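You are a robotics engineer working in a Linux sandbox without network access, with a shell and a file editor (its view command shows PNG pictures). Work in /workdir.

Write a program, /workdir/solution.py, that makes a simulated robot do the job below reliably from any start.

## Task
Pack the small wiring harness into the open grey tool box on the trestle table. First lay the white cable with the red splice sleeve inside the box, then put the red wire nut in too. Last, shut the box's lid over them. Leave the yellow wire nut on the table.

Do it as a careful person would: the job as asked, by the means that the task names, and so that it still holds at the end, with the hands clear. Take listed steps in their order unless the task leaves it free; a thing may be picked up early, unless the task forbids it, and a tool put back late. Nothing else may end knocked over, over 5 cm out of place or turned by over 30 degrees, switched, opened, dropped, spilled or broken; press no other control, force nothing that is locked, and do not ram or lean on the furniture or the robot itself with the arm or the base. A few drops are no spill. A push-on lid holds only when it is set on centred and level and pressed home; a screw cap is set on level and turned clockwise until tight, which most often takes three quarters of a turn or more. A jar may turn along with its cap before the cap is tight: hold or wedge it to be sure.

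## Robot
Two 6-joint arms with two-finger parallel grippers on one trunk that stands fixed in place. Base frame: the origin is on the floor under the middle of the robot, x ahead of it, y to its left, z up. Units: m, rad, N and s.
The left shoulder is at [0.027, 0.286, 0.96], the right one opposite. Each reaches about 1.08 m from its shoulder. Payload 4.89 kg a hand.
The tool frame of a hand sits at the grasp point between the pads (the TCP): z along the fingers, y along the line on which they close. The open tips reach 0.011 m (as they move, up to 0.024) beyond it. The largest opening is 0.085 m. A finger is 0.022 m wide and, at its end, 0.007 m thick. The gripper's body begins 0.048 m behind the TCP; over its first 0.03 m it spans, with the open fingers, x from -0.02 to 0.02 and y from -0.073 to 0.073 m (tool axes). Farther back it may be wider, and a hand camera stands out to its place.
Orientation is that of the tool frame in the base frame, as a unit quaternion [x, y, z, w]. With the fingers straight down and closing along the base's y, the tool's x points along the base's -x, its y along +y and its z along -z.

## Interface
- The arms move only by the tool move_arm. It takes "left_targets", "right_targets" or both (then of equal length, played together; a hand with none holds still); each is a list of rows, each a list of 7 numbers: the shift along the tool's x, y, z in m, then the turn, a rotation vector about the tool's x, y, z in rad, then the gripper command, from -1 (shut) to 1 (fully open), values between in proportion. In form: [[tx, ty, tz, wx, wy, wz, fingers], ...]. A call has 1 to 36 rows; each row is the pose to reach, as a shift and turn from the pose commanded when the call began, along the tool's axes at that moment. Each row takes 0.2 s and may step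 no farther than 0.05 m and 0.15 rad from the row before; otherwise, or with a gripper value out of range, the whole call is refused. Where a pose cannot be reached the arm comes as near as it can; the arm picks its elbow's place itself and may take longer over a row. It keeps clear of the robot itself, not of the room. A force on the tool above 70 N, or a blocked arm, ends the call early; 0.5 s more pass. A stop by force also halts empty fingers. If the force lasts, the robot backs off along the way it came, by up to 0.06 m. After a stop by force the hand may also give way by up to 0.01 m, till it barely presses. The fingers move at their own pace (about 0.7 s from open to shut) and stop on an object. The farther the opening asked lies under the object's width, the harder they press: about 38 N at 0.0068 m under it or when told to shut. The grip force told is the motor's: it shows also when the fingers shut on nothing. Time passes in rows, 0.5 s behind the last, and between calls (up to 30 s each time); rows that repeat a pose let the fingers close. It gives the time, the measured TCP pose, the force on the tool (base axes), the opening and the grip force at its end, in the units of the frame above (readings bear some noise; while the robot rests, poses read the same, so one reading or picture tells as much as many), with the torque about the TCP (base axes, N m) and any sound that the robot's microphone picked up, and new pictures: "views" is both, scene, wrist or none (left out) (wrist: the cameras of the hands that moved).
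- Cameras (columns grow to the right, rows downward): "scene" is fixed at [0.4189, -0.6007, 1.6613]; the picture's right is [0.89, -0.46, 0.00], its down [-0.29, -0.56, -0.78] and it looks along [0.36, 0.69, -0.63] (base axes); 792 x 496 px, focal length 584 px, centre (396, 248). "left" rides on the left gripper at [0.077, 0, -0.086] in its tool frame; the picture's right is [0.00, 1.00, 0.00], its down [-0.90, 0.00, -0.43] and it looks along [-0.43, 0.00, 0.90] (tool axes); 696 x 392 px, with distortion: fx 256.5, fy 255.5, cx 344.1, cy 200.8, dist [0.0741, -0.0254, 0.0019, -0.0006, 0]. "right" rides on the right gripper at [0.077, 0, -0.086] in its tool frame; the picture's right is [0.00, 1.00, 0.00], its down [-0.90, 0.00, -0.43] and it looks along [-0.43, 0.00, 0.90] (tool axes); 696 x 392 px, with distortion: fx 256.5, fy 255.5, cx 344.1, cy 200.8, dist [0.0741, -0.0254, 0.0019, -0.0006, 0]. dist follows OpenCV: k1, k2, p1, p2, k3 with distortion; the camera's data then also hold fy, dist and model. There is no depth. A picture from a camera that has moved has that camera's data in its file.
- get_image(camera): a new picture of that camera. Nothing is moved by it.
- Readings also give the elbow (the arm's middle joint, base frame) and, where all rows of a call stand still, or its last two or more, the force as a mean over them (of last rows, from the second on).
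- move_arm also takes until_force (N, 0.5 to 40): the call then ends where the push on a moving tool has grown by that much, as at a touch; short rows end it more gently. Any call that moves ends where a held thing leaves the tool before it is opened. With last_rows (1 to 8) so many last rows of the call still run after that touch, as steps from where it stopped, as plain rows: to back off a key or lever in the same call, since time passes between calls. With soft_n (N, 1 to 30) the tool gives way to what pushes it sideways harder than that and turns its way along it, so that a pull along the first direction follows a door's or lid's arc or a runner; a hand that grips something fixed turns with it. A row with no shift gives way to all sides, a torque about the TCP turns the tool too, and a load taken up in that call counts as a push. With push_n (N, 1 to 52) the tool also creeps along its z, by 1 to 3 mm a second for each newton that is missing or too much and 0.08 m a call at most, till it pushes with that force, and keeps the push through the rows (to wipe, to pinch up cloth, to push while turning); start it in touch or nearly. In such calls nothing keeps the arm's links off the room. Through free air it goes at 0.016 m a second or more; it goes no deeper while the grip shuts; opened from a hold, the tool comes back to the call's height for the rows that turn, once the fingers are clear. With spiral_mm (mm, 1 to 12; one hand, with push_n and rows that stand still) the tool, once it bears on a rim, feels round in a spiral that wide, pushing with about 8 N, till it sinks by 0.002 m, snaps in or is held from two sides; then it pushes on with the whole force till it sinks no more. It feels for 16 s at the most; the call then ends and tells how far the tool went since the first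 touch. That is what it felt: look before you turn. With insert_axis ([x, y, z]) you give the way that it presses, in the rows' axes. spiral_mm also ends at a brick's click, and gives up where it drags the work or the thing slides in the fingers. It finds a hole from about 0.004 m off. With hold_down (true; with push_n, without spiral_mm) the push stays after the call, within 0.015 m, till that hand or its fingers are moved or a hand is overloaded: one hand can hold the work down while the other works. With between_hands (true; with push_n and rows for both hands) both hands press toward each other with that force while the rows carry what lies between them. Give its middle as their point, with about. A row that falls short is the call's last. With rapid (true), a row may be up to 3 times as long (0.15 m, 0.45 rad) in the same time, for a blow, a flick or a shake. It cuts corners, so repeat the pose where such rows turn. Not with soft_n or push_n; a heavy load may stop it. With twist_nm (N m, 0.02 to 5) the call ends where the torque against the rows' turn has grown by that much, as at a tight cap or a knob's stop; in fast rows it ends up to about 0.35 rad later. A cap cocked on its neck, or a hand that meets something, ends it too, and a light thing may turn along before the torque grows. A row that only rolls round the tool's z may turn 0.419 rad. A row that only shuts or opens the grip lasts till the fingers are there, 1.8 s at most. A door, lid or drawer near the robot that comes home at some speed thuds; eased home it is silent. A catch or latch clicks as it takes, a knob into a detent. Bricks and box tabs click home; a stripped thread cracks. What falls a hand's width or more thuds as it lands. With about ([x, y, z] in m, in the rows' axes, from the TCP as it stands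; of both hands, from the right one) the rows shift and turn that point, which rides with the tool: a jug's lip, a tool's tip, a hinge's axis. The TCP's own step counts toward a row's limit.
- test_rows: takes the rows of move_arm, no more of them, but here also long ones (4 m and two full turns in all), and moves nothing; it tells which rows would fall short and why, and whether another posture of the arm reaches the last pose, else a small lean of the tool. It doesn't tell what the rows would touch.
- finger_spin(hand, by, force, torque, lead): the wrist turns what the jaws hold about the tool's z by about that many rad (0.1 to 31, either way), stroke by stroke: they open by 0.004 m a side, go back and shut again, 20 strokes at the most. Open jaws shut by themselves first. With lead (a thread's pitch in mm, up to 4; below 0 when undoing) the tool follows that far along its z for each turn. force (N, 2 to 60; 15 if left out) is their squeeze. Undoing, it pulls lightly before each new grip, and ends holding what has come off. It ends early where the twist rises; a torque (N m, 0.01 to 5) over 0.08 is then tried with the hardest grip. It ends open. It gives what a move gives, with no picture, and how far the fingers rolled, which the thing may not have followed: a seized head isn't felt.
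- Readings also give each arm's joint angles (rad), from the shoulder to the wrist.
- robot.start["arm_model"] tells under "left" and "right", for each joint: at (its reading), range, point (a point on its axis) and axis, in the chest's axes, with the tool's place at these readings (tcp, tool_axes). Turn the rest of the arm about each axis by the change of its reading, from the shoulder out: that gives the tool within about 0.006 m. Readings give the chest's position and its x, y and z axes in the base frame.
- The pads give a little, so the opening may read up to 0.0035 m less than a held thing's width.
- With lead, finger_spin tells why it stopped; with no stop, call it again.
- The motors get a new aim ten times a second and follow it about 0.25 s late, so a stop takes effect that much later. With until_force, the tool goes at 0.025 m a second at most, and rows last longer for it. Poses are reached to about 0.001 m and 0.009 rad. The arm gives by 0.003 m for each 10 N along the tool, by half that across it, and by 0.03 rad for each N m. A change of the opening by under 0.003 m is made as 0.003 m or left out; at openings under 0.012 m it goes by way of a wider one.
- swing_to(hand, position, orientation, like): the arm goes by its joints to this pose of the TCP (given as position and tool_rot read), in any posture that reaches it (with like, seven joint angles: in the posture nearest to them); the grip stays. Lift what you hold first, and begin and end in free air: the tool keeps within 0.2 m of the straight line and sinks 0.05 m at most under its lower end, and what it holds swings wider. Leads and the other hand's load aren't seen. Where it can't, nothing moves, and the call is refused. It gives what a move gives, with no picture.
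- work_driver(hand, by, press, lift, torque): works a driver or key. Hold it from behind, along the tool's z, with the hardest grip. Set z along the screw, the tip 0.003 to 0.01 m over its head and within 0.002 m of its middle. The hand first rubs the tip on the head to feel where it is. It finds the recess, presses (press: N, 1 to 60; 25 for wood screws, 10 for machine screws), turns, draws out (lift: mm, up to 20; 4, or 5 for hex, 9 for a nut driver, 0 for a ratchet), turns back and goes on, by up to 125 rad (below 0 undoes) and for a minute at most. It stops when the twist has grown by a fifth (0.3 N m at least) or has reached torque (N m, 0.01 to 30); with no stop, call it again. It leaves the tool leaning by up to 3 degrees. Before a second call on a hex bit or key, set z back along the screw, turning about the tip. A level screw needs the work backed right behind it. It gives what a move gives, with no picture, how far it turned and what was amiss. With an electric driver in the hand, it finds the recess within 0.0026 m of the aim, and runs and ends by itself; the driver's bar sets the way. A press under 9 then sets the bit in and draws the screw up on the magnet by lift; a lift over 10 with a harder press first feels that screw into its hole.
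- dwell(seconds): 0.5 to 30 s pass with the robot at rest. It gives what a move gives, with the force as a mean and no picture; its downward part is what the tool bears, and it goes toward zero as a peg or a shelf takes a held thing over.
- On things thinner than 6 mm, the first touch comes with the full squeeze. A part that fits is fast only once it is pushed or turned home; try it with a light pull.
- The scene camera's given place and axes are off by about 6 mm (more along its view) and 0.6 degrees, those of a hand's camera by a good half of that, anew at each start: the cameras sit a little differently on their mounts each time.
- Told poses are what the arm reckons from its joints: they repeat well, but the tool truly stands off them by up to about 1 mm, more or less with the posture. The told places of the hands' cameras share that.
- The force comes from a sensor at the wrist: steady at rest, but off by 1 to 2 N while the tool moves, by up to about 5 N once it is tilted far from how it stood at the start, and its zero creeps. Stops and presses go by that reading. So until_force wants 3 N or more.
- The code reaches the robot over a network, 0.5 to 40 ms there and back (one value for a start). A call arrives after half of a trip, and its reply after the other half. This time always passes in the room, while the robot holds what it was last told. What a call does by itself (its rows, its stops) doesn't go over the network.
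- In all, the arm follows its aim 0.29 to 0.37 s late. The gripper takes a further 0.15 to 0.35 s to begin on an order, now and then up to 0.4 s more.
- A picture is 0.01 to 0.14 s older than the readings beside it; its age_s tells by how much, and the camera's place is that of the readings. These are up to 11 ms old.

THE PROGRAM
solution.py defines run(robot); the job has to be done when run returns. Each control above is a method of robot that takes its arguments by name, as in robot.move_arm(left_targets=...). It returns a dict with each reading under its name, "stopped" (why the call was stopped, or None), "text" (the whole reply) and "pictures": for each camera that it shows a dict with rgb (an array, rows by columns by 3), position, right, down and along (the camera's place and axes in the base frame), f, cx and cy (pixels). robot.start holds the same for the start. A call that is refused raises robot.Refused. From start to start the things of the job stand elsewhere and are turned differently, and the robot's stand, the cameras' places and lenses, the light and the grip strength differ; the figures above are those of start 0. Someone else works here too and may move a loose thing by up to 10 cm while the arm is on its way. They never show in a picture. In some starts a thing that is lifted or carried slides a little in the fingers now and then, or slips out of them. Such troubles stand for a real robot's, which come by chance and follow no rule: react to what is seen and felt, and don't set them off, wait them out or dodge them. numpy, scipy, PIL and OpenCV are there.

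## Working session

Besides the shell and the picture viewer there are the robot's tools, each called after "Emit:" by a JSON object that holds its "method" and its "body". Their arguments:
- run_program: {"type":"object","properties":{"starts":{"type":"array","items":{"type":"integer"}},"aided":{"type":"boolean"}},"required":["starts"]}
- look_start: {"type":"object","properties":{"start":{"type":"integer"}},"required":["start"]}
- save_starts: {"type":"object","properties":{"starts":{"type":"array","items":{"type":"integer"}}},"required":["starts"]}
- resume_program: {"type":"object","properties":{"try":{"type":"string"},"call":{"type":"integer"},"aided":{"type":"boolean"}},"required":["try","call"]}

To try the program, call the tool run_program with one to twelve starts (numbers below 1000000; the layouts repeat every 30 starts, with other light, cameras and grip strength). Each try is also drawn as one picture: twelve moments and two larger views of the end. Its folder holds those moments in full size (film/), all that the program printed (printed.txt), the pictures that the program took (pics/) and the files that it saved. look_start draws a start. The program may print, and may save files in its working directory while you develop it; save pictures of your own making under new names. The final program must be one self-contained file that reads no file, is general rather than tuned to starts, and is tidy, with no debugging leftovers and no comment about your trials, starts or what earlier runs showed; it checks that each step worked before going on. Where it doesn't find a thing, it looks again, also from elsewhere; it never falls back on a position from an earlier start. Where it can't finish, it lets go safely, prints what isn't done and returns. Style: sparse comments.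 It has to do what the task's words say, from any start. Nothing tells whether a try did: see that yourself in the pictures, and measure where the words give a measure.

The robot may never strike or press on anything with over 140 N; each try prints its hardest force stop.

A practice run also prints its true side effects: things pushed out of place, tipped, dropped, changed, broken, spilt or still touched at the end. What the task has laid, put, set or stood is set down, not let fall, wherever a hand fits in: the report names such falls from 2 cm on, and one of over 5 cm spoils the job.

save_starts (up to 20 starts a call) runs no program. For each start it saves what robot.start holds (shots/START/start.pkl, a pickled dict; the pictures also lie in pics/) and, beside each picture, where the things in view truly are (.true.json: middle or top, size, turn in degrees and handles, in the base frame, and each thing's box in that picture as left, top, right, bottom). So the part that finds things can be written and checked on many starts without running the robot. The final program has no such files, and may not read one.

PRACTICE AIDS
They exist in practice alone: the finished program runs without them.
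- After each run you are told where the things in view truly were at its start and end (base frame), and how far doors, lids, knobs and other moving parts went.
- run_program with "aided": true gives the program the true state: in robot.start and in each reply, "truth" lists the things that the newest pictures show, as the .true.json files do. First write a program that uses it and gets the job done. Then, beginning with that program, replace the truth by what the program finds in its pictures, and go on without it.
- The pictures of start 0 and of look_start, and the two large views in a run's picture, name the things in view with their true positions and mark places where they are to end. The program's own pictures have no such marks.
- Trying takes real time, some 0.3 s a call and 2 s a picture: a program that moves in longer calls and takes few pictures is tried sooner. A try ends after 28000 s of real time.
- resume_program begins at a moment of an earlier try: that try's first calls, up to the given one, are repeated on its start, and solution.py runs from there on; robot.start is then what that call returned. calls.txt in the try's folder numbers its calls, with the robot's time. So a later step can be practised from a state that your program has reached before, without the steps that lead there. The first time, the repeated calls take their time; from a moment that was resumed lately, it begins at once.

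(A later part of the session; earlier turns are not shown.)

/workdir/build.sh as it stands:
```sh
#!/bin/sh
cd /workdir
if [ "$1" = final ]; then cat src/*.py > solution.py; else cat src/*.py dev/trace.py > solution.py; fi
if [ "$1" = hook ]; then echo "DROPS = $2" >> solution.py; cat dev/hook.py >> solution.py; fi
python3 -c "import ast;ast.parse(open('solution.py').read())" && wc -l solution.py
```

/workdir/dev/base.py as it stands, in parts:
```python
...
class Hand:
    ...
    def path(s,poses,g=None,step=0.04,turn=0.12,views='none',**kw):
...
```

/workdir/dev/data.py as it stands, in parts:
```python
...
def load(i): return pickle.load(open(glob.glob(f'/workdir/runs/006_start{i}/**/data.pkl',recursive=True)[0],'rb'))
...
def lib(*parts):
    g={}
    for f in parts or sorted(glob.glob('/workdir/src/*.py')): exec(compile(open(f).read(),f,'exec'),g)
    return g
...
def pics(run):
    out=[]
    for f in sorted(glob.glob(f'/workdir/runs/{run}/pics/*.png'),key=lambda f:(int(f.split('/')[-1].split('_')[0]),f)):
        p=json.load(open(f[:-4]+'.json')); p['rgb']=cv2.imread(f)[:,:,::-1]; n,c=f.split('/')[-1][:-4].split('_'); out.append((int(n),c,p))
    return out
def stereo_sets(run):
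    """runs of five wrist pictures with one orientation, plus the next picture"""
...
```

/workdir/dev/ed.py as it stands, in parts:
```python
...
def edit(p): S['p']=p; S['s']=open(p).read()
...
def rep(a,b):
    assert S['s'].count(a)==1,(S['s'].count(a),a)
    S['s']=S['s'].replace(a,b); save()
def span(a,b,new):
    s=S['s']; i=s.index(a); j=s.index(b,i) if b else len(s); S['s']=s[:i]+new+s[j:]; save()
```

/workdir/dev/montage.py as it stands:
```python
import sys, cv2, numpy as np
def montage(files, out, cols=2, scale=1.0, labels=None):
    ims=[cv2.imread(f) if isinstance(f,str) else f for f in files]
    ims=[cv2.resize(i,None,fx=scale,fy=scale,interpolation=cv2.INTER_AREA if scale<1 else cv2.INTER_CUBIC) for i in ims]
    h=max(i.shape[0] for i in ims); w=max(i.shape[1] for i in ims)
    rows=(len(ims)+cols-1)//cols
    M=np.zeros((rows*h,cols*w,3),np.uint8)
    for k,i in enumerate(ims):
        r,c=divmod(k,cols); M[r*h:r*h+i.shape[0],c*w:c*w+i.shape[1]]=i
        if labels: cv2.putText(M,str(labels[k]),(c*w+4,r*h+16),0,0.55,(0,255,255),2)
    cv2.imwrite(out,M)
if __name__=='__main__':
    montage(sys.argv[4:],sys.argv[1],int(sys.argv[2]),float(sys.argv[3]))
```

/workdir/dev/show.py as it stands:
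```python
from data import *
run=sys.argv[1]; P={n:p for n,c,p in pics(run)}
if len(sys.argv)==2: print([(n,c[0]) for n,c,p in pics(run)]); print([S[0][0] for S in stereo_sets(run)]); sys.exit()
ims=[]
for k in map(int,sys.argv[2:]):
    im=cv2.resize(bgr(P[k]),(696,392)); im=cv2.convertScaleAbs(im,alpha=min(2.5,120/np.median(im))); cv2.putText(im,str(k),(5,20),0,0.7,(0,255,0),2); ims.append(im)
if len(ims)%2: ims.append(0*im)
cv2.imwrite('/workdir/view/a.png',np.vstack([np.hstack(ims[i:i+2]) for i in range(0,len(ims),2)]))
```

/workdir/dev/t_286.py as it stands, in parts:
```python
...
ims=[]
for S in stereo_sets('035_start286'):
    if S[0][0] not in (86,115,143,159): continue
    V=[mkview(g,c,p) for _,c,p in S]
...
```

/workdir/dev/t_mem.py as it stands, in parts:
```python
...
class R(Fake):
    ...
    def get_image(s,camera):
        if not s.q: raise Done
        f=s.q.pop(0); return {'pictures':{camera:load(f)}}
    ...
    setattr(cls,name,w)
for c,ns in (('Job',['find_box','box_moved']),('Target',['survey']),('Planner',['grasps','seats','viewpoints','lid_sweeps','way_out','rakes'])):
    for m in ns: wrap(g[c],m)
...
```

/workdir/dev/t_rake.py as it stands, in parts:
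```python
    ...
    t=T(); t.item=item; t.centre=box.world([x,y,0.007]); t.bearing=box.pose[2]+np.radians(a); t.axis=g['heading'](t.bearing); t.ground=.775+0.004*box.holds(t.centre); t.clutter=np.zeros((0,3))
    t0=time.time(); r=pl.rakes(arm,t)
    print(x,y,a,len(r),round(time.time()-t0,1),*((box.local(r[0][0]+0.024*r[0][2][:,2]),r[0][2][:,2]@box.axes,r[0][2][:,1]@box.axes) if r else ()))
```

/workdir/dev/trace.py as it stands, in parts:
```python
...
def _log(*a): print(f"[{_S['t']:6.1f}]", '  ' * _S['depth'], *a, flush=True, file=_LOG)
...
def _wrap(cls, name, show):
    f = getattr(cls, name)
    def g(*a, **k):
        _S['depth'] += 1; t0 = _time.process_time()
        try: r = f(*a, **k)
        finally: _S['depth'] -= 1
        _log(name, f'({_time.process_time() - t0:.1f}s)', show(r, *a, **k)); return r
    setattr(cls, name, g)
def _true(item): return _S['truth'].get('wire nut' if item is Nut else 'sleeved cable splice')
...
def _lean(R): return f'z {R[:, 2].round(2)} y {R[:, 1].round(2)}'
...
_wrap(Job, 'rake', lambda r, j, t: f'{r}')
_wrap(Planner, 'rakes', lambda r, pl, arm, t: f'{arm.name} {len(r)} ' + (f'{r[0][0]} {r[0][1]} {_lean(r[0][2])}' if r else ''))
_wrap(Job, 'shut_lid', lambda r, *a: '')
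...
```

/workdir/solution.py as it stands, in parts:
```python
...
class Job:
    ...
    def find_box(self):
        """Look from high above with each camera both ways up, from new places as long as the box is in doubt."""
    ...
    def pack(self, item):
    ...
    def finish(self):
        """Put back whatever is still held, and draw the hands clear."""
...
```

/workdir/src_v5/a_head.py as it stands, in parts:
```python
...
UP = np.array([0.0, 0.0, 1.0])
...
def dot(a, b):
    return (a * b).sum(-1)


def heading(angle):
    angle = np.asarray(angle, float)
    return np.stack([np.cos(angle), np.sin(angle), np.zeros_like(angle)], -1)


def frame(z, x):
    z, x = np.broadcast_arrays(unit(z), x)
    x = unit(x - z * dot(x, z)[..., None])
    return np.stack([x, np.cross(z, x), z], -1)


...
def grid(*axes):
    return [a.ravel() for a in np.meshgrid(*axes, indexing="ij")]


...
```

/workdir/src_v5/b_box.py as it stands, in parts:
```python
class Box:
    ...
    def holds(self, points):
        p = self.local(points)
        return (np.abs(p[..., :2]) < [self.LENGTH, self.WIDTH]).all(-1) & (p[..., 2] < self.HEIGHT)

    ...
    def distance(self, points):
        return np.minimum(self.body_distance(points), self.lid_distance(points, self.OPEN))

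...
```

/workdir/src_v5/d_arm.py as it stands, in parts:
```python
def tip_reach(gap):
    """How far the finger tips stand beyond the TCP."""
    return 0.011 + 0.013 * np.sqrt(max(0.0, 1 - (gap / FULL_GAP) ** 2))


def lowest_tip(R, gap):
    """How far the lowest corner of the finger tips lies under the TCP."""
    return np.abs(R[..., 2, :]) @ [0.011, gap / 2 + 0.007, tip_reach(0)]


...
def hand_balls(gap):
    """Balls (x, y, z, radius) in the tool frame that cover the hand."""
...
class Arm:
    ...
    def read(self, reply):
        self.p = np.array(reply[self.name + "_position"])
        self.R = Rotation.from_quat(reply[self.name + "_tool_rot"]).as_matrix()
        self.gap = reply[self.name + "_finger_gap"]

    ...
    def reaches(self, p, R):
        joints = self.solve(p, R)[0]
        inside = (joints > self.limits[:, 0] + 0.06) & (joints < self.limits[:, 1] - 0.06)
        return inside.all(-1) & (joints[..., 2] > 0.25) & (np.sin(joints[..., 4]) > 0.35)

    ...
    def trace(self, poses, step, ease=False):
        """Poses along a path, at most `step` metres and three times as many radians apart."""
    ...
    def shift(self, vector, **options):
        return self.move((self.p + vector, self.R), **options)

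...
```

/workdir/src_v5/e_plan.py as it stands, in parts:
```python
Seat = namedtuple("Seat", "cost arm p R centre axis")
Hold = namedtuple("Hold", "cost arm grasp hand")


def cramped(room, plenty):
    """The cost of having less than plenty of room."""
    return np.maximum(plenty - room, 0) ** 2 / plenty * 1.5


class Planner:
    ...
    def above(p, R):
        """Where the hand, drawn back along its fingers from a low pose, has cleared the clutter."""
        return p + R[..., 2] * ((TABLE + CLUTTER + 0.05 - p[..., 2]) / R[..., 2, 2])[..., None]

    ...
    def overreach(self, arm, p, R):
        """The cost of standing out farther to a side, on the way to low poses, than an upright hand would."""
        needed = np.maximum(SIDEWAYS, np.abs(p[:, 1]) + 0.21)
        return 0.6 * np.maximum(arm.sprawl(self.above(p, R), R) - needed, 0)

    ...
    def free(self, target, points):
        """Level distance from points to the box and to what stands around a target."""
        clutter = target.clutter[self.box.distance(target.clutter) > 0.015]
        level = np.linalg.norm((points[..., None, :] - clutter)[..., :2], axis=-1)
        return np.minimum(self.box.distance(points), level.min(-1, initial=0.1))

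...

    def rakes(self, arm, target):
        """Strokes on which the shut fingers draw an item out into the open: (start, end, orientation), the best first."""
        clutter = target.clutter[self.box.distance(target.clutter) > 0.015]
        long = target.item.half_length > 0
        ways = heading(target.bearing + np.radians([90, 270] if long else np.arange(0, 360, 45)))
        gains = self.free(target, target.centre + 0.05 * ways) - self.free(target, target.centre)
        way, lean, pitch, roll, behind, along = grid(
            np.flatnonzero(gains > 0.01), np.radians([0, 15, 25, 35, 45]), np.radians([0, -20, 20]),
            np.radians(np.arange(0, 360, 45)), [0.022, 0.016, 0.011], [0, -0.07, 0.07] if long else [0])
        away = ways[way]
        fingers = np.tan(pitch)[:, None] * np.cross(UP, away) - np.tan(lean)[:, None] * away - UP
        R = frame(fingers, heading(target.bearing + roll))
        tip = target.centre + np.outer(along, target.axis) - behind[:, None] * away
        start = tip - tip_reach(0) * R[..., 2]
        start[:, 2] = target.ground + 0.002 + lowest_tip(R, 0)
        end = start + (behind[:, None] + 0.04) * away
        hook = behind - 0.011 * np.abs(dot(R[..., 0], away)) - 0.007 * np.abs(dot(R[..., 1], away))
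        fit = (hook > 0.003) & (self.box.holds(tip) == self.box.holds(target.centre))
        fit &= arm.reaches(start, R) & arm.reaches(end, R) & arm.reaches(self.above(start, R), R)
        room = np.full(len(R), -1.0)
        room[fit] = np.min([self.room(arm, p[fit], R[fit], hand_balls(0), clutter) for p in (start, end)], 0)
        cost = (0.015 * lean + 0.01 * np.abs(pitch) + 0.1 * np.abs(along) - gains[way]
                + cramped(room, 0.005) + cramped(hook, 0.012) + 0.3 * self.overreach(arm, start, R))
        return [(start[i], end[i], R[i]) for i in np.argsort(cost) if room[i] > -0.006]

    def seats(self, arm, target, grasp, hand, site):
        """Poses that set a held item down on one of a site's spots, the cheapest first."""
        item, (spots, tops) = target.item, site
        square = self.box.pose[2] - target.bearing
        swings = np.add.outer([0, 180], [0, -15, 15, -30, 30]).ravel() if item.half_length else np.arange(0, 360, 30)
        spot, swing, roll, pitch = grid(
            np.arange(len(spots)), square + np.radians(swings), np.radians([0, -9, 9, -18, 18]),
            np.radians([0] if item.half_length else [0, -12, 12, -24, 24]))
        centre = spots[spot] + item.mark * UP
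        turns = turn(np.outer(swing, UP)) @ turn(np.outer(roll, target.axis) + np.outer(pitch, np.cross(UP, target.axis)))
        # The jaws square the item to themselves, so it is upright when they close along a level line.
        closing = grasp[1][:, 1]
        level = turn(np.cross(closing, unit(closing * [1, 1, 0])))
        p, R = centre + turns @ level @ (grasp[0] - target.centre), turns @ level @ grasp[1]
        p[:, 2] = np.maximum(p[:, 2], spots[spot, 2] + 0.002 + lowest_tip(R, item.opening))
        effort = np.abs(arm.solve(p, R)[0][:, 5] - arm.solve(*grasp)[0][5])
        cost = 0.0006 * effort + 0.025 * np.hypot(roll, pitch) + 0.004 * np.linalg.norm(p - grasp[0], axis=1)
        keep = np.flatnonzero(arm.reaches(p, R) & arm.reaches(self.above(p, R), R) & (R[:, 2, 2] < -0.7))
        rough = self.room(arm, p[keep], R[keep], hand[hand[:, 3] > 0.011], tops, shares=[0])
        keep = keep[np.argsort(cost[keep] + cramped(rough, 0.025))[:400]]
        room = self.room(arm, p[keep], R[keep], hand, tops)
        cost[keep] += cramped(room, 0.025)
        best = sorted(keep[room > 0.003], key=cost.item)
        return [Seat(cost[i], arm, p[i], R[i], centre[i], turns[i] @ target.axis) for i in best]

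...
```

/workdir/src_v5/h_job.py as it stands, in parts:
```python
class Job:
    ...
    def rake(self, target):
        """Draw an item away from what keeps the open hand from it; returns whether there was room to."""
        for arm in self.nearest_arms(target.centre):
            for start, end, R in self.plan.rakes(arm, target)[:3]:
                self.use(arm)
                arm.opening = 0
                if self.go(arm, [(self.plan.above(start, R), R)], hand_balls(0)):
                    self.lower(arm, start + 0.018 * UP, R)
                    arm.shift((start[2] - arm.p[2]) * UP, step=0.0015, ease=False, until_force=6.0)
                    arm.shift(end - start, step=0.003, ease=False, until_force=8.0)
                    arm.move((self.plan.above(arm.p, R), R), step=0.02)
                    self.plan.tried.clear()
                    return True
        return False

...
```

View /workdir/view/a.png

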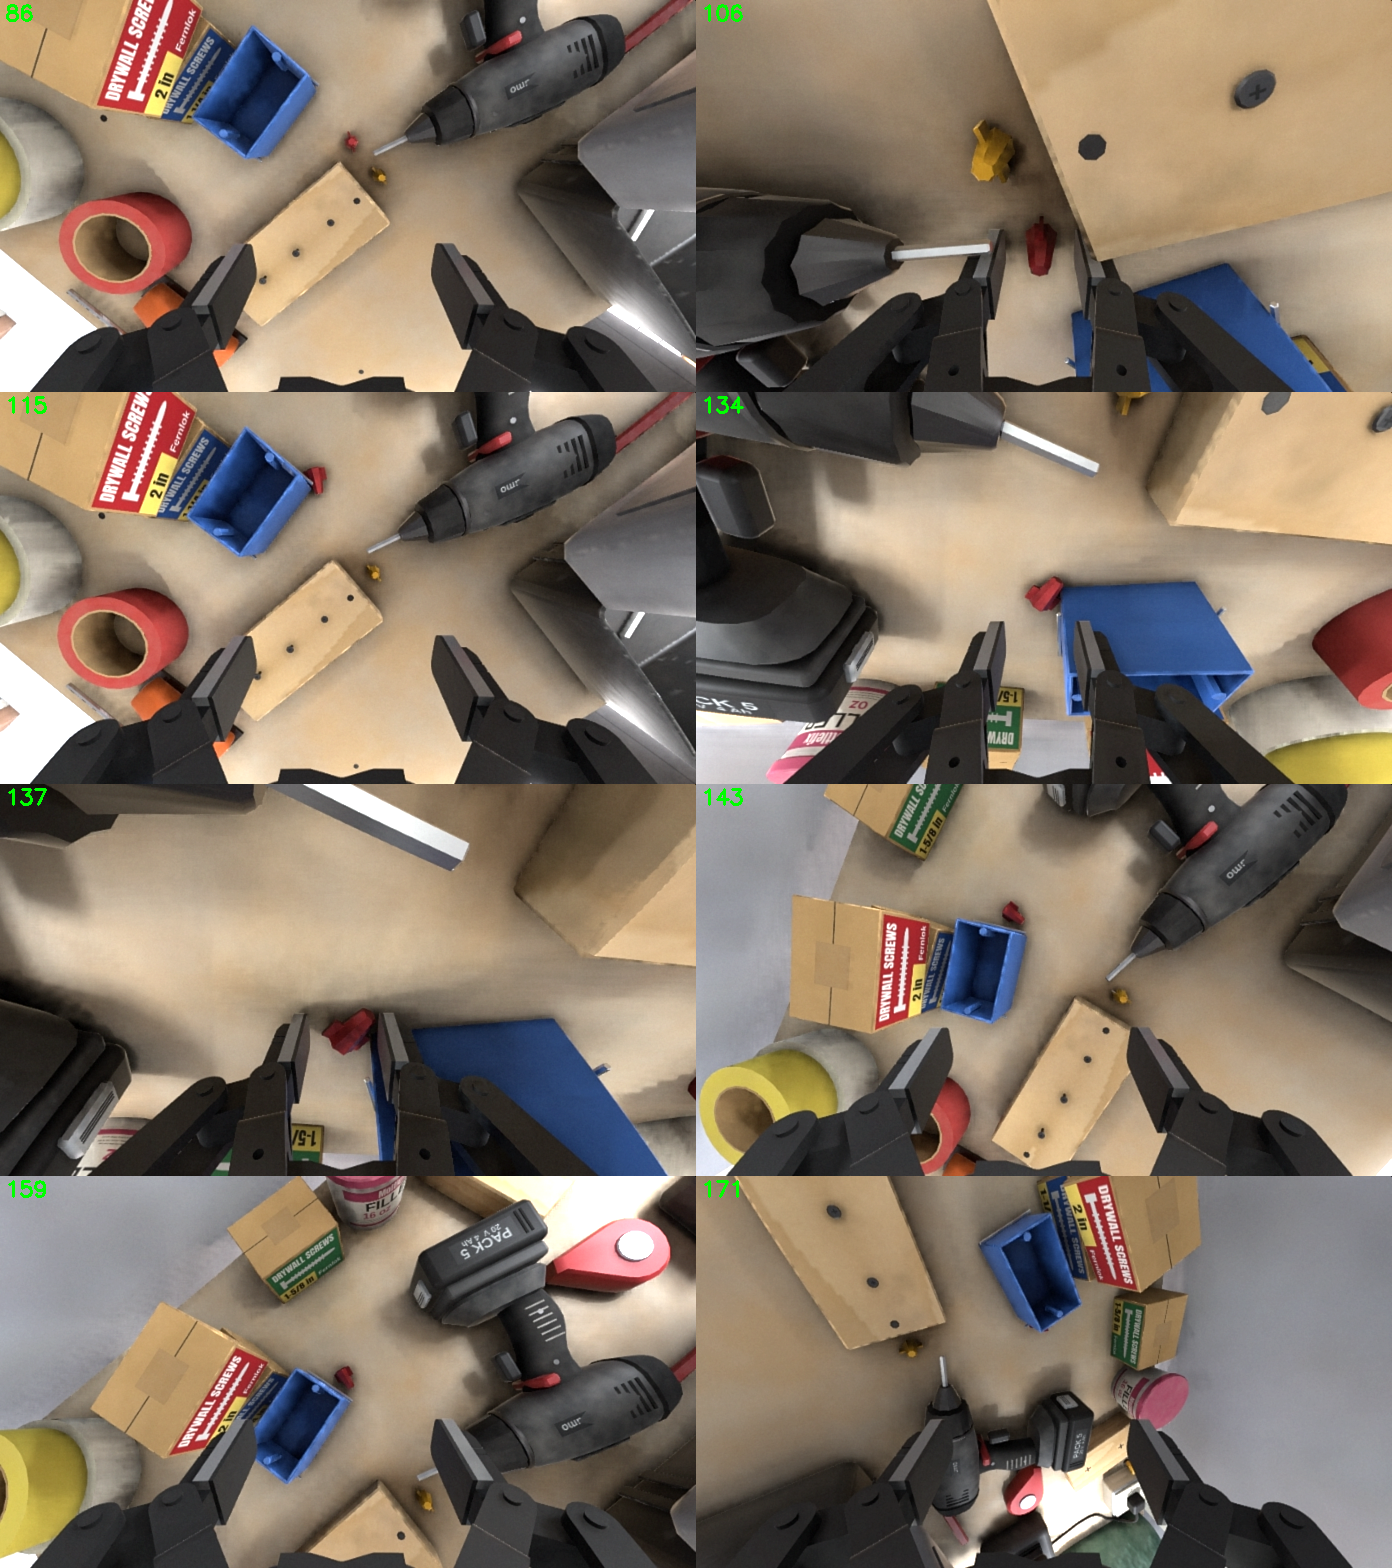

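```bash
cd /workdir/dev && python3 show.py 035_start286 | tail -1 && python3 - <<'EOF'
s=open('t_286.py').read()
s=s.replace("for S in stereo_sets('035_start286'):\n    if S[0][0] not in (86,115,143,159): continue","P=pics('035_start286'); idx={q[0]:i for i,q in enumerate(P)}\nfor S in [P[idx[k]:idx[k]+6] for k in (86,117,143,159)]:")
s=s.replace("115:[","117:[")
open('t_286.py','w').write(s)
EOF
python3 t_286.py | tail -19
```

```text
[16, 47, 86, 117, 143, 159, 175, 190, 206, 221, 237, 252, 267, 282, 297, 312]
86 [0.953 0.205 0.781] standing True bearing 156.0 grasps 754 (np.float64(11.2), array([ 0.09 , -0.062, -0.994]), array([ 0.364,  0.931, -0.025])) rakes 0 []
  free 0.025381272349047763 gains [-0.023 -0.025 -0.017  0.015 -0.002 -0.01   0.003 -0.024] [156.309 201.309 246.309 291.309 336.309 381.309 426.309 471.309]
117 [1.021 0.185 0.78 ] standing True bearing 140.0 grasps 521 (np.float64(27.8), array([ 0.31 ,  0.063, -0.949]), array([ 0.614, -0.775,  0.149])) rakes 13 (array([1.021, 0.198, 0.804]), array([0.985, 0.155, 0.804]), array([[ 0.561,  0.719,  0.411],
       [ 0.795, -0.606, -0.027],
       [ 0.229,  0.342, -0.911]]))
  free 0.0155732632598711 gains [-0.004  0.014  0.043  0.05   0.036  0.003 -0.014 -0.014] [139.875 184.875 229.875 274.875 319.875 364.875 409.875 454.875]
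143 [1.058 0.184 0.782] standing False bearing 166.0 grasps 0 [] rakes 0 []
  free 0.0204130373005191 gains [-0.007  0.019  0.039  0.048  0.026 -0.007 -0.012 -0.015] [166.012 211.012 256.012 301.012 346.012 391.012 436.012 481.012]
159 [1.059 0.183 0.782] standing False bearing 167.0 grasps 0 [] rakes 0 []
  free 0.01960296521189979 gains [-0.012  0.022  0.045  0.048  0.026 -0.006 -0.011 -0.016] [167.111 212.111 257.111 302.111 347.111 392.111 437.111 482.111]
0.95 [] []
1.0 [] []
1.03 [] []
1.056 [] []
1.08 [] []
1.1 [] []
1.12 [] []
1.15 [] []
1.18 [] []
```

View /workdir/view/a.png

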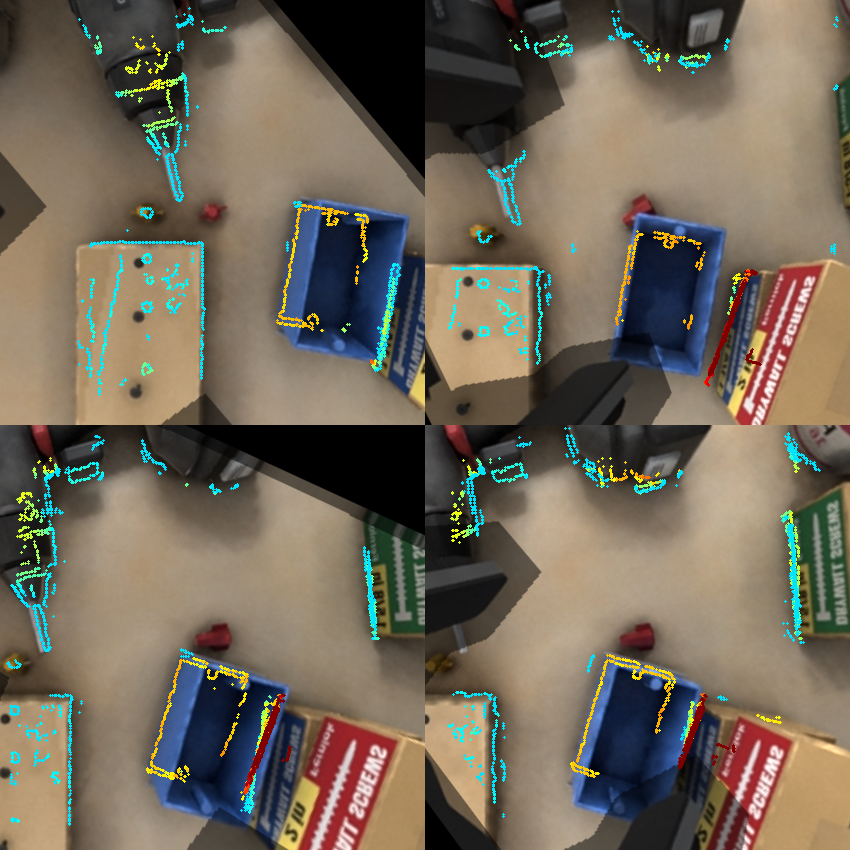

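```bash
cd /workdir/dev && cat > t_reach.py <<'EOF'
from data import *
g=lib(); np.set_printoptions(precision=3,suppress=True,linewidth=220)
class Rb: start=pickle.load(open('/workdir/shots/286/start.pkl','rb'))
arm=g['Arm'](Rb,'left'); pl=g['Planner']()
for x in (0.95,1.0,1.03,1.056,1.08,1.1,1.12,1.15,1.18):
    lean,az=g['grid'](np.arange(0,76,2.),np.arange(-90,91,10.))
    z=np.sin(np.radians(lean))[:,None]*g['heading'](np.radians(az))-np.cos(np.radians(lean))[:,None]*g['UP']
    R=g['frame'](z,[0,1,0.]); p=np.array([x,0.184,0.777])-0.024*z
    ok=arm.reaches(p,R)&arm.reaches(pl.above(p,R),R)
    print(x,{int(a):int(lean[ok&(az==a)].min()) for a in np.unique(az[ok])})
EOF
python3 t_reach.py
```

```text
0.95 {-80: 14, -70: 10, -60: 8, -50: 8, -40: 6, -30: 6, -20: 6, -10: 6, 0: 6, 10: 6, 20: 8, 30: 8, 40: 10, 50: 14, 60: 28}
1.0 {-80: 36, -70: 22, -60: 18, -50: 16, -40: 14, -30: 12, -20: 12, -10: 12, 0: 12, 10: 14, 20: 16, 30: 18, 40: 22, 50: 32}
1.03 {-70: 38, -60: 28, -50: 24, -40: 22, -30: 20, -20: 20, -10: 20, 0: 20, 10: 22, 20: 24, 30: 28, 40: 38}
1.056 {-60: 42, -50: 34, -40: 30, -30: 28, -20: 26, -10: 26, 0: 26, 10: 30, 20: 34, 30: 42}
1.08 {-50: 46, -40: 38, -30: 34, -20: 34, -10: 34, 0: 34, 10: 38, 20: 46}
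1.1 {-40: 50, -30: 42, -20: 40, -10: 40, 0: 42, 10: 50}
1.12 {-20: 52, -10: 52}
1.15 {}
1.18 {}
```

```bash
cd /workdir && python3 - <<'EOF'
import sys; sys.path.insert(0,'dev')
from ed import *
edit('src/e_plan.py')
span("    def rakes(self, arm, target):","    def seats(self, arm, target, grasp, hand, site):",'''    def ways(self, arm, target):
        """Level directions that lead an item into the open and within easy reach, and how much each gains."""
        def ease(points):
            return self.free(target, points) - 0.5 * np.maximum(np.linalg.norm(points - arm.base, axis=-1) - 0.95, 0)

        ways = heading(target.bearing + np.radians([90, 270] if target.item.half_length else np.arange(0, 360, 30)))
        gains = ease(target.centre + 0.05 * ways) - ease(target.centre)
        best = np.argsort(-gains)[:4]
        return ways[best], gains[best]

    def strokes(self, arm, target):
        """Strokes on which the shut fingers draw an item out, from behind it or pressing on its top, the best first."""
        clutter = target.clutter[self.box.distance(target.clutter) > 0.015]
        ways, gains = self.ways(arm, target)
        way, lean, pitch, roll, behind, along = grid(
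            np.flatnonzero(gains > 0.01), np.radians([0, 15, 25, 35, 45]), np.radians([0, -20, 20, -35, 35]),
            np.radians(np.arange(0, 360, 30)), [0.022, 0.016, 0.011, 0], np.unique([0, -0.9, 0.9]) * target.item.half_length)
        away, pressing = ways[way], behind == 0
        fingers = np.tan(pitch)[:, None] * np.cross(UP, away) - np.tan(lean)[:, None] * away - UP
        R = frame(fingers, heading(target.bearing + roll))
        tip = target.centre + np.outer(along, target.axis) - behind[:, None] * away
        low_edge = (R[..., :2] * (np.clip(-5 * R[:, 2, :2], -1, 1) * [0.011, 0.007])[:, None]).sum(-1)
        start = tip - tip_reach(0) * R[..., 2] - pressing[:, None] * low_edge
        start[:, 2] = target.ground + np.where(pressing, 0.011, 0.002) + lowest_tip(R, 0)
        end = start + (behind[:, None] + 0.04) * away
        hook = behind - 0.011 * np.abs(dot(R[..., 0], away)) - 0.007 * np.abs(dot(R[..., 1], away))
        fit = np.where(pressing, not target.standing, hook > 0.003) & (self.box.holds(tip) == self.box.holds(target.centre))
        fit &= arm.reaches(start, R) & arm.reaches(end, R) & arm.reaches(self.above(start, R), R)
        room = np.full(len(R), -1.0)
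        room[fit] = np.min([self.room(arm, p[fit], R[fit], hand_balls(0), clutter) for p in (start, end)], 0)
        cost = (0.015 * lean + 0.01 * np.abs(pitch) + 0.1 * np.abs(along) - gains[way] + cramped(room, 0.005)
                + np.where(pressing, 0.01, cramped(hook, 0.012)) + 0.3 * self.overreach(arm, start, R))
        return [Stroke(start[i], end[i], R[i], pressing[i]) for i in np.argsort(cost) if room[i] > -0.006]

''')
rep("np.unique([0, -0.9, 0.9]) * target.item.half_length)","np.unique(np.array([0, -0.9, 0.9]) * target.item.half_length))")
rep('''Hold = namedtuple("Hold", "cost arm grasp hand")
''','''Hold = namedtuple("Hold", "cost arm grasp hand")
Stroke = namedtuple("Stroke", "start end R pressing")
''')
edit('src/h_job.py')
rep("for start, end, R in self.plan.rakes(arm, target)[:3]:","for start, end, R, pressing in self.plan.strokes(arm, target)[:3]:")
rep('''                    arm.shift((start[2] - arm.p[2]) * UP, step=0.0015, ease=False, until_force=6.0)
                    arm.shift(end - start, step=0.003, ease=False, until_force=8.0)
''','''                    sink = (start[2] - arm.p[2] - 0.004 * pressing) * UP
                    if pressing:
                        arm.shift(sink, step=0.0006, ease=False, until_force=3.0)
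                        arm.shift(end - start, step=0.003, ease=False, push_n=3.0, insert_axis=list(-R[2]))
                    else:
                        arm.shift(sink, step=0.0015, ease=False, until_force=6.0)
                        arm.shift(end - start, step=0.003, ease=False, until_force=8.0)
''')
edit('dev/trace.py')
rep("""_wrap(Planner, 'rakes', lambda r, pl, arm, t: f'{arm.name} {len(r)} ' + (f'{r[0][0]} {r[0][1]} {_lean(r[0][2])}' if r else ''))""",
"""_wrap(Planner, 'strokes', lambda r, pl, arm, t: f'{arm.name} {len(r)} ' + (f'{r[0][0]} {r[0][1]} {_lean(r[0][2])} pressing {r[0][3]}' if r else ''))""")
EOF
cd dev && sed -i 's/pl.rakes(/pl.strokes(/' t_286.py t_rake.py && sed -i "s/'rakes'\]/'strokes']/" t_mem.py && sed -i '/^# reach/,$d; /ways=g/d; /free/d' t_286.py && time python3 t_286.py; cat hook3.py
```

```text
base [0.06 0.42 0.96] 0.42504765389248816 0.3920790319799808 0.24208867999999975 0.09999269 0.13400567999999996
[[-2.967  2.967]
 [-1.658  1.955]
 [ 0.035  2.862]
 [-1.152  4.765]
 [-2.967  2.967]
 [-3.054  3.054]]
86 [0.953 0.205 0.781] standing True bearing 156.0 grasps 754 (np.float64(11.2), array([ 0.09 , -0.062, -0.994]), array([ 0.364,  0.931, -0.025])) rakes 0 []
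117 [1.021 0.185 0.78 ] standing True bearing 140.0 grasps 521 (np.float64(27.8), array([ 0.31 ,  0.063, -0.949]), array([ 0.614, -0.775,  0.149])) rakes 20 Stroke(start=array([1.011, 0.209, 0.804]), end=array([1.   , 0.148, 0.804]), R=array([[ 0.76 ,  0.321,  0.565],
       [ 0.449, -0.888, -0.101],
       [ 0.469,  0.33 , -0.819]]), pressing=np.False_)
143 [1.058 0.184 0.782] standing False bearing 166.0 grasps 0 [] rakes 10 Stroke(start=array([1.052, 0.178, 0.812]), end=array([1.042, 0.139, 0.812]), R=array([[-0.121,  0.822,  0.557],
       [ 0.962,  0.236, -0.139],
       [-0.245,  0.519, -0.819]]), pressing=np.True_)
159 [1.059 0.183 0.782] standing False bearing 167.0 grasps 0 [] rakes 8 Stroke(start=array([1.05 , 0.176, 0.811]), end=array([1.023, 0.147, 0.811]), R=array([[-0.118,  0.763,  0.635],
       [ 0.967,  0.235, -0.103],
       [-0.228,  0.602, -0.765]]), pressing=np.True_)

# ---- dev hook: drop the nut somewhere along the carry ----
_rng = np.random.default_rng()
_left = [2]
_place = Job.place
def _drop(job, target, hold, relay):
    arm, item, box = hold.arm, target.item, job.plan.box
    if item is Nut and _left[0]:
        _left[0] -= 1
        for _ in range(20):
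            u = _rng.uniform(-0.3, 0.9).clip(0, 1) if hasattr(_rng.uniform(), 'clip') else max(_rng.uniform(-0.3, 0.9), 0)
            goal = (arm.p + u * (np.r_[box.origin[:2], arm.p[2]] - arm.p), arm.R)
            if job.plan.clearance(arm, *goal, hold.hand) > 0.0 and job.go(arm, [goal], hold.hand): break
            if not item.fits(arm.gap): break
        at = arm.p.round(2)
        arm.grip(0.03); arm.grip(0); job.held = None
        job.robot.get_image(camera='scene'); job.robot.get_image(camera=arm.name)
        t = _true(item)
        _log(f"HOOK{at[:2]}->{np.round(t['centre'], 3)}")
        return None
    return _place(job, target, hold, relay)
Job.place = _drop
real	0m22.582s
user	0m22.620s
sys	0m0.251s
```

```bash
cd /workdir && cat > dev/hook4.py <<'EOF'

# ---- dev hook: resume with the nut only ----
def _nut_only(robot):
    job = Job(robot)
    for arm in job.arms:
        if arm.p[2] < 1.2: arm.shift((1.2 - arm.p[2]) * UP)
    job.find_box()
    try: job.pack(Nut)
    except Failed as e: print('Not done', e)
    job.finish()
_run = _nut_only
_rake = Job.rake
def _rk(job, target):
    r = _rake(job, target)
    job.robot.get_image(camera='left'); t = _true(target.item)
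    _log('HOOK raked', r, target.centre, '->', t and np.round(t['centre'], 3))
    return r
Job.rake = _rk
EOF
./build.sh && cat dev/hook4.py >> solution.py
```

```text
1397 solution.py
```

Emit:
{"method": "resume_program", "body": {"try": "035_start286", "call": 116, "aided": true}}

```text
start 286: the program crashed; ended at 258 s after 1 calls; force stops 0; side effects: none; picture: runs/037_start286/film.png
truly, at the start (base frame, m): sleeved cable splice middle [0.679, 0.226, 0.78], turned 143.0 degrees; tool box middle [0.69, -0.1, 0.836], turned -90.0 degrees; wire nut middle [0.952, 0.205, 0.788], turned -23.0 degrees; tool box lid middle [0.865, -0.1, 0.992], turned to 105.0 degrees (shut 0.0, open 105.0)
truly, at the end (base frame, m): sleeved cable splice middle [0.69, -0.043, 0.784], turned 121.0 degrees; tool box middle [0.69, -0.1, 0.837], turned -90.0 degrees; wire nut middle [1.056, 0.184, 0.782], turned -104.0 degrees; tool box lid middle [0.865, -0.1, 0.992], turned to 105.0 degrees (shut 0.0, open 105.0); screw box middle [1.13, 0.29, 0.872], turned -70.0 degrees; third cleat screw middle [0.9, 0.28, 0.808], slid to -0.0 (shut 0.0, open 0.016); second cleat screw middle [0.9, 0.33, 0.819], slid to 0.0 (shut 0.0, open 0.01); screw gun chuck middle [0.914, 0.146, 0.807], turned to -0.0 degrees (shut 0.0, open 360.0); single wall box middle [1.046, 0.252, 0.81], turned 16.0 degrees; first cleat screw middle [0.9, 0.38, 0.819], slid to 0.0 (shut 0.0, open 0.01); wire nut middle [0.9, 0.205, 0.788], turned 0.0 degrees; screw gun trigger middle [0.954, 0.054, 0.809], slid to -0.0 (shut 0.0, open 0.008); screw gun direction switch middle [0.928, 0.048, 0.813], slid to 0.0 (shut 0.0, open 0.008); screw box middle [1.13, 0.29, 0.807],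 turned -80.0 degrees; screw gun middle [0.941, 0.041, 0.809], turned 75.0 degrees; pack five release button middle [1.067, 0.061, 0.812], turned to -0.0 degrees (shut 0.0, open 12.0)
truly, parts that move: tool box lid turns from 0 (shut) to 105 (open) degrees: 105 at the start, 105 to 105 on the way, 105 at the end; screw gun chuck turns from 0 (shut) to 360 (open) degrees: -0 at the start, -0 to -0 on the way, -0 at the end; screw gun direction switch slides from 0 (shut) to 8 (open) mm: 0 at the start, 0 to 0 on the way, 0 at the end; screw gun trigger slides from 0 (shut) to 8 (open) mm: -0 at the start, -0 to -0 on the way, -0 at the end; pack five release button turns from 0 (shut) to 12 (open) degrees: -0 at the start, -0 to -0 on the way, -0 at the end; table charger switch turns from 0 (shut) to 52 (open) degrees: -0 at the start, -0 to -0 on the way, -0 at the end; third cleat screw slides from 0 (shut) to 16 (open) mm: -0 at the start, -0 to -0 on the way, -0 at the end; second cleat screw slides from 0 (shut) to 10 (open) mm: 0 at the start, 0 to 0 on the way, 0 at the end
Traceback (most recent call last):
  File "solution.py", line 1396, in run
    def run(robot): _run(_Spy(robot)); _log('cpu', round(_time.process_time(), 1))
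                    ~~~~^^^^^^^^^^^^^
  File "solution.py", line 1404, in _nut_only
    job.find_box()
    ~~~~~~~~~~~~^^
  File "solution.py", line 1357, in g
    try: r = f(*a, **k)
             ~^^^^^^^^^
  File "solution.py", line 1007, in find_box
    views = [View(self.robot.start["pictures"][arm.name], arm) for arm in self.arms]
                  ~~~~~~~~~~~~~~~~~~~~~~~~~~~~^^^^^^^^^^
KeyError: 'right'
```

```bash
cd /workdir && sed -i "s/^    job.find_box()/    robot.start['pictures'] = {c: robot.get_image(camera=c)['pictures'][c] for c in ('left', 'right')}\n    job.find_box()/" dev/hook4.py && ./build.sh && cat dev/hook4.py >> solution.py
```

```text
1397 solution.py
```

Emit:
{"method": "resume_program", "body": {"try": "035_start286", "call": 116, "aided": true}}

```text
start 286: the program ran to its end; ended at 1090 s after 310 calls; force stops 0; side effects: none; picture: runs/038_start286/film.png
truly, at the start (base frame, m): sleeved cable splice middle [0.679, 0.226, 0.78], turned 143.0 degrees; tool box middle [0.69, -0.1, 0.836], turned -90.0 degrees; wire nut middle [0.952, 0.205, 0.788], turned -23.0 degrees; tool box lid middle [0.865, -0.1, 0.992], turned to 105.0 degrees (shut 0.0, open 105.0)
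truly, at the end (base frame, m): sleeved cable splice middle [0.69, -0.043, 0.784], turned 121.0 degrees; tool box middle [0.69, -0.1, 0.837], turned -90.0 degrees; wire nut middle [1.054, 0.175, 0.782], turned -100.0 degrees; tool box lid middle [0.865, -0.1, 0.992], turned to 105.0 degrees (shut 0.0, open 105.0)
truly, parts that move: tool box lid turns from 0 (shut) to 105 (open) degrees: 105 at the start, 105 to 105 on the way, 105 at the end; third cleat screw slides from 0 (shut) to 16 (open) mm: -0 at the start, -0 to -0 on the way, -0 at the end; second cleat screw slides from 0 (shut) to 10 (open) mm: 0 at the start, 0 to 0 on the way, 0 at the end; screw gun chuck turns from 0 (shut) to 360 (open) degrees: -0 at the start, -0 to -0 on the way, -0 at the end; first cleat screw slides from 0 (shut) to 10 (open) mm: 0 at the start, 0 to 0 on the way, 0 at the end; screw gun trigger slides from 0 (shut) to 8 (open) mm: -0 at the start, -0 to -0 on the way, -0 at the end; screw gun direction switch slides from 0 (shut) to 8 (open) mm: 0 at the start, 0 to 0 on the way, 0 at the end; pack five release button turns from 0 (shut) to 12 (open) degrees: -0 at the start, -0 to -0 on the way, -0 at the end
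Not done the red wire nut could not be picked up
```

```bash
cd /workdir && cut -c1-230 $(ls -td runs/*_start286 | head -1)/log.txt | head -50
```

```text
[ 258.4]  . left {} [0.9561 0.2335 1.1273] F [-1.1 -0.8 -0.3] gap 0.0849 None ['left hand out of reach, approached as far as the arm can: row 6 (row 6: joint 3 at its end (1 is at the shoulder); short by 0.012 m and 0.0 rad)']
[ 280.7]  find_box (6.8s) [ 0.6903 -0.094 ] 270.3 err [0.2566 5.9546] 0.3
[ 298.1]    look_at (0.2s) [1.0612 0.1829 0.782 ] 0 left 144
[ 312.4]    measure (1.2s) the red wire nut [1.0584 0.1826 0.7827] r 0.86 yaw -177 ground 0.775 miss 2.4 pts 9804 ERR [ 2.4 -1.4  0.7]
[ 312.4]    handling (2.0s) left none
[ 312.4]    handling (0.6s) right none
[ 312.4]      strokes (1.5s) left 0 
[ 312.4]      strokes (0.3s) right 0 
[ 312.4]    rake (1.9s) False
[ 312.4]    HOOK raked False [1.0584 0.1826 0.7827] -> [1.056 0.184 0.782]
[ 322.4]    look_at (0.2s) [1.0584 0.1826 0.7827] 0 left 145
[ 339.0]    measure (1.4s) the red wire nut [1.059  0.1829 0.7816] r 1.00 yaw 166 ground 0.775 miss 0.3 pts 8229 ERR [ 3.  -1.1 -0.4]
[ 339.0]    handling (1.3s) left none
[ 339.0]    handling (0.5s) right none
[ 339.0]      strokes (1.7s) left 10 [1.0502 0.1766 0.8111] [1.0221 0.1481 0.8111] z [ 0.63 -0.12 -0.77] y [0.77 0.21 0.6 ] pressing True
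[ 363.7]      . left {'until_force': 3.0} [1.05   0.1767 0.8128] F [-1.5  0.7  1.4] gap 0.0 stopped in row 32 (left hand): the force on the tool changed by as much as was asked; the  []
[ 367.2]      . left {'push_n': 3.0, 'insert_axis': [np.float64(0.2280609284569869), np.float64(-0.6020105711555946), np.float64(0.7652264273587602)]} [1.0227 0.148  0.7985] F [-1.5  0.5  0.1] gap 0.0 None []
[ 370.9]    rake (1.7s) True
[ 370.9]    HOOK raked True [1.059  0.1829 0.7816] -> [1.056 0.185 0.782]
[ 380.7]    look_at (0.3s) [1.059  0.1829 0.7816] 0 left 145
[ 397.8]    measure (1.2s) the red wire nut [1.0587 0.1833 0.7816] r 1.00 yaw 165 ground 0.775 miss 0.5 pts 8157 ERR [ 2.7 -1.7 -0.4]
[ 397.8]    handling (1.5s) left none
[ 397.8]    handling (0.5s) right none
[ 397.8]      strokes (1.7s) left 9 [1.0524 0.1778 0.812 ] [1.0423 0.1391 0.812 ] z [ 0.56 -0.14 -0.82] y [0.82 0.23 0.52] pressing True
[ 422.3]      . left {'until_force': 3.0} [1.0529 0.1772 0.8139] F [-1.4  0.5  1.2] gap 0.0 stopped in row 13 (left hand): the force on the tool changed by as much as was asked; the  []
[ 425.9]      . left {'push_n': 3.0, 'insert_axis': [np.float64(0.24522403420067074), np.float64(-0.5185123927038908), np.float64(0.8191520442889918)]} [1.0432 0.1386 0.7995] F [-1.3  1.2 -0.4] gap 0.0 None []
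[ 429.4]    rake (1.8s) True
[ 429.4]    HOOK raked True [1.0587 0.1833 0.7816] -> [1.056 0.181 0.782]
[ 438.9]    look_at (0.3s) [1.0587 0.1833 0.7816] 0 left 144
[ 455.4]    measure (1.2s) the red wire nut [1.0589 0.1797 0.7813] r 1.00 yaw 169 ground 0.775 miss 0.2 pts 8568 ERR [ 2.9 -1.3 -0.7]
[ 455.4]    handling (1.2s) left none
[ 455.4]    handling (0.5s) right none
[ 455.4]      strokes (1.9s) left 14 [1.0513 0.1732 0.8114] [1.0134 0.1603 0.8114] z [ 0.61 -0.09 -0.79] y [0.78 0.26 0.57] pressing True
[ 480.3]      . left {'until_force': 3.0} [1.051  0.1726 0.8134] F [-0.9  1.4  1.2] gap 0.0 stopped in row 14 (left hand): the force on the tool changed by as much as was asked; the  []
[ 483.8]      . left {'push_n': 3.0, 'insert_axis': [np.float64(0.23404673184530422), np.float64(-0.5735764363510459), np.float64(0.7850045853212367)]} [1.0132 0.1596 0.7988] F [-0.9  1.2  0.9] gap 0.0 None []
[ 487.5]    rake (1.9s) True
[ 487.5]    HOOK raked True [1.0589 0.1797 0.7813] -> [1.056 0.181 0.782]
[ 497.2]    look_at (0.3s) [1.0589 0.1797 0.7813] 0 left 143
[ 514.9]    measure (1.2s) the red wire nut [1.0585 0.1796 0.7816] r 1.00 yaw 166 ground 0.775 miss 0.3 pts 8829 ERR [ 2.5 -1.4 -0.4]
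[ 514.9]    handling (1.2s) left none
[ 514.9]    handling (0.5s) right none
[ 514.9]      strokes (1.6s) left 16 [1.0507 0.1735 0.8114] [1.0123 0.1622 0.8114] z [ 0.61 -0.12 -0.79] y [0.79 0.23 0.57] pressing True
[ 539.5]      . left {'until_force': 3.0} [1.0513 0.1736 0.8131] F [-1.1  1.2  1.1] gap 0.0 stopped in row 13 (left hand): the force on the tool changed by as much as was asked; the  []
[ 543.0]      . left {'push_n': 3.0, 'insert_axis': [np.float64(0.234046731845304), np.float64(-0.573576436351046), np.float64(0.7850045853212367)]} [1.0127 0.1625 0.799 ] F [-1.3  1.1  0.5] gap 0.0 None []
[ 546.7]    rake (1.7s) True
[ 546.7]    HOOK raked True [1.0585 0.1796 0.7816] -> [1.056 0.181 0.782]
[ 556.3]    look_at (0.3s) [1.0585 0.1796 0.7816] 0 left 144
[ 572.9]    measure (1.2s) the red wire nut [1.0586 0.1796 0.7816] r 1.00 yaw 165 ground 0.775 miss 0.4 pts 9090 ERR [ 2.6 -1.4 -0.4]
[ 572.9]    handling (1.2s) left none
[ 572.9]    handling (0.5s) right none
```

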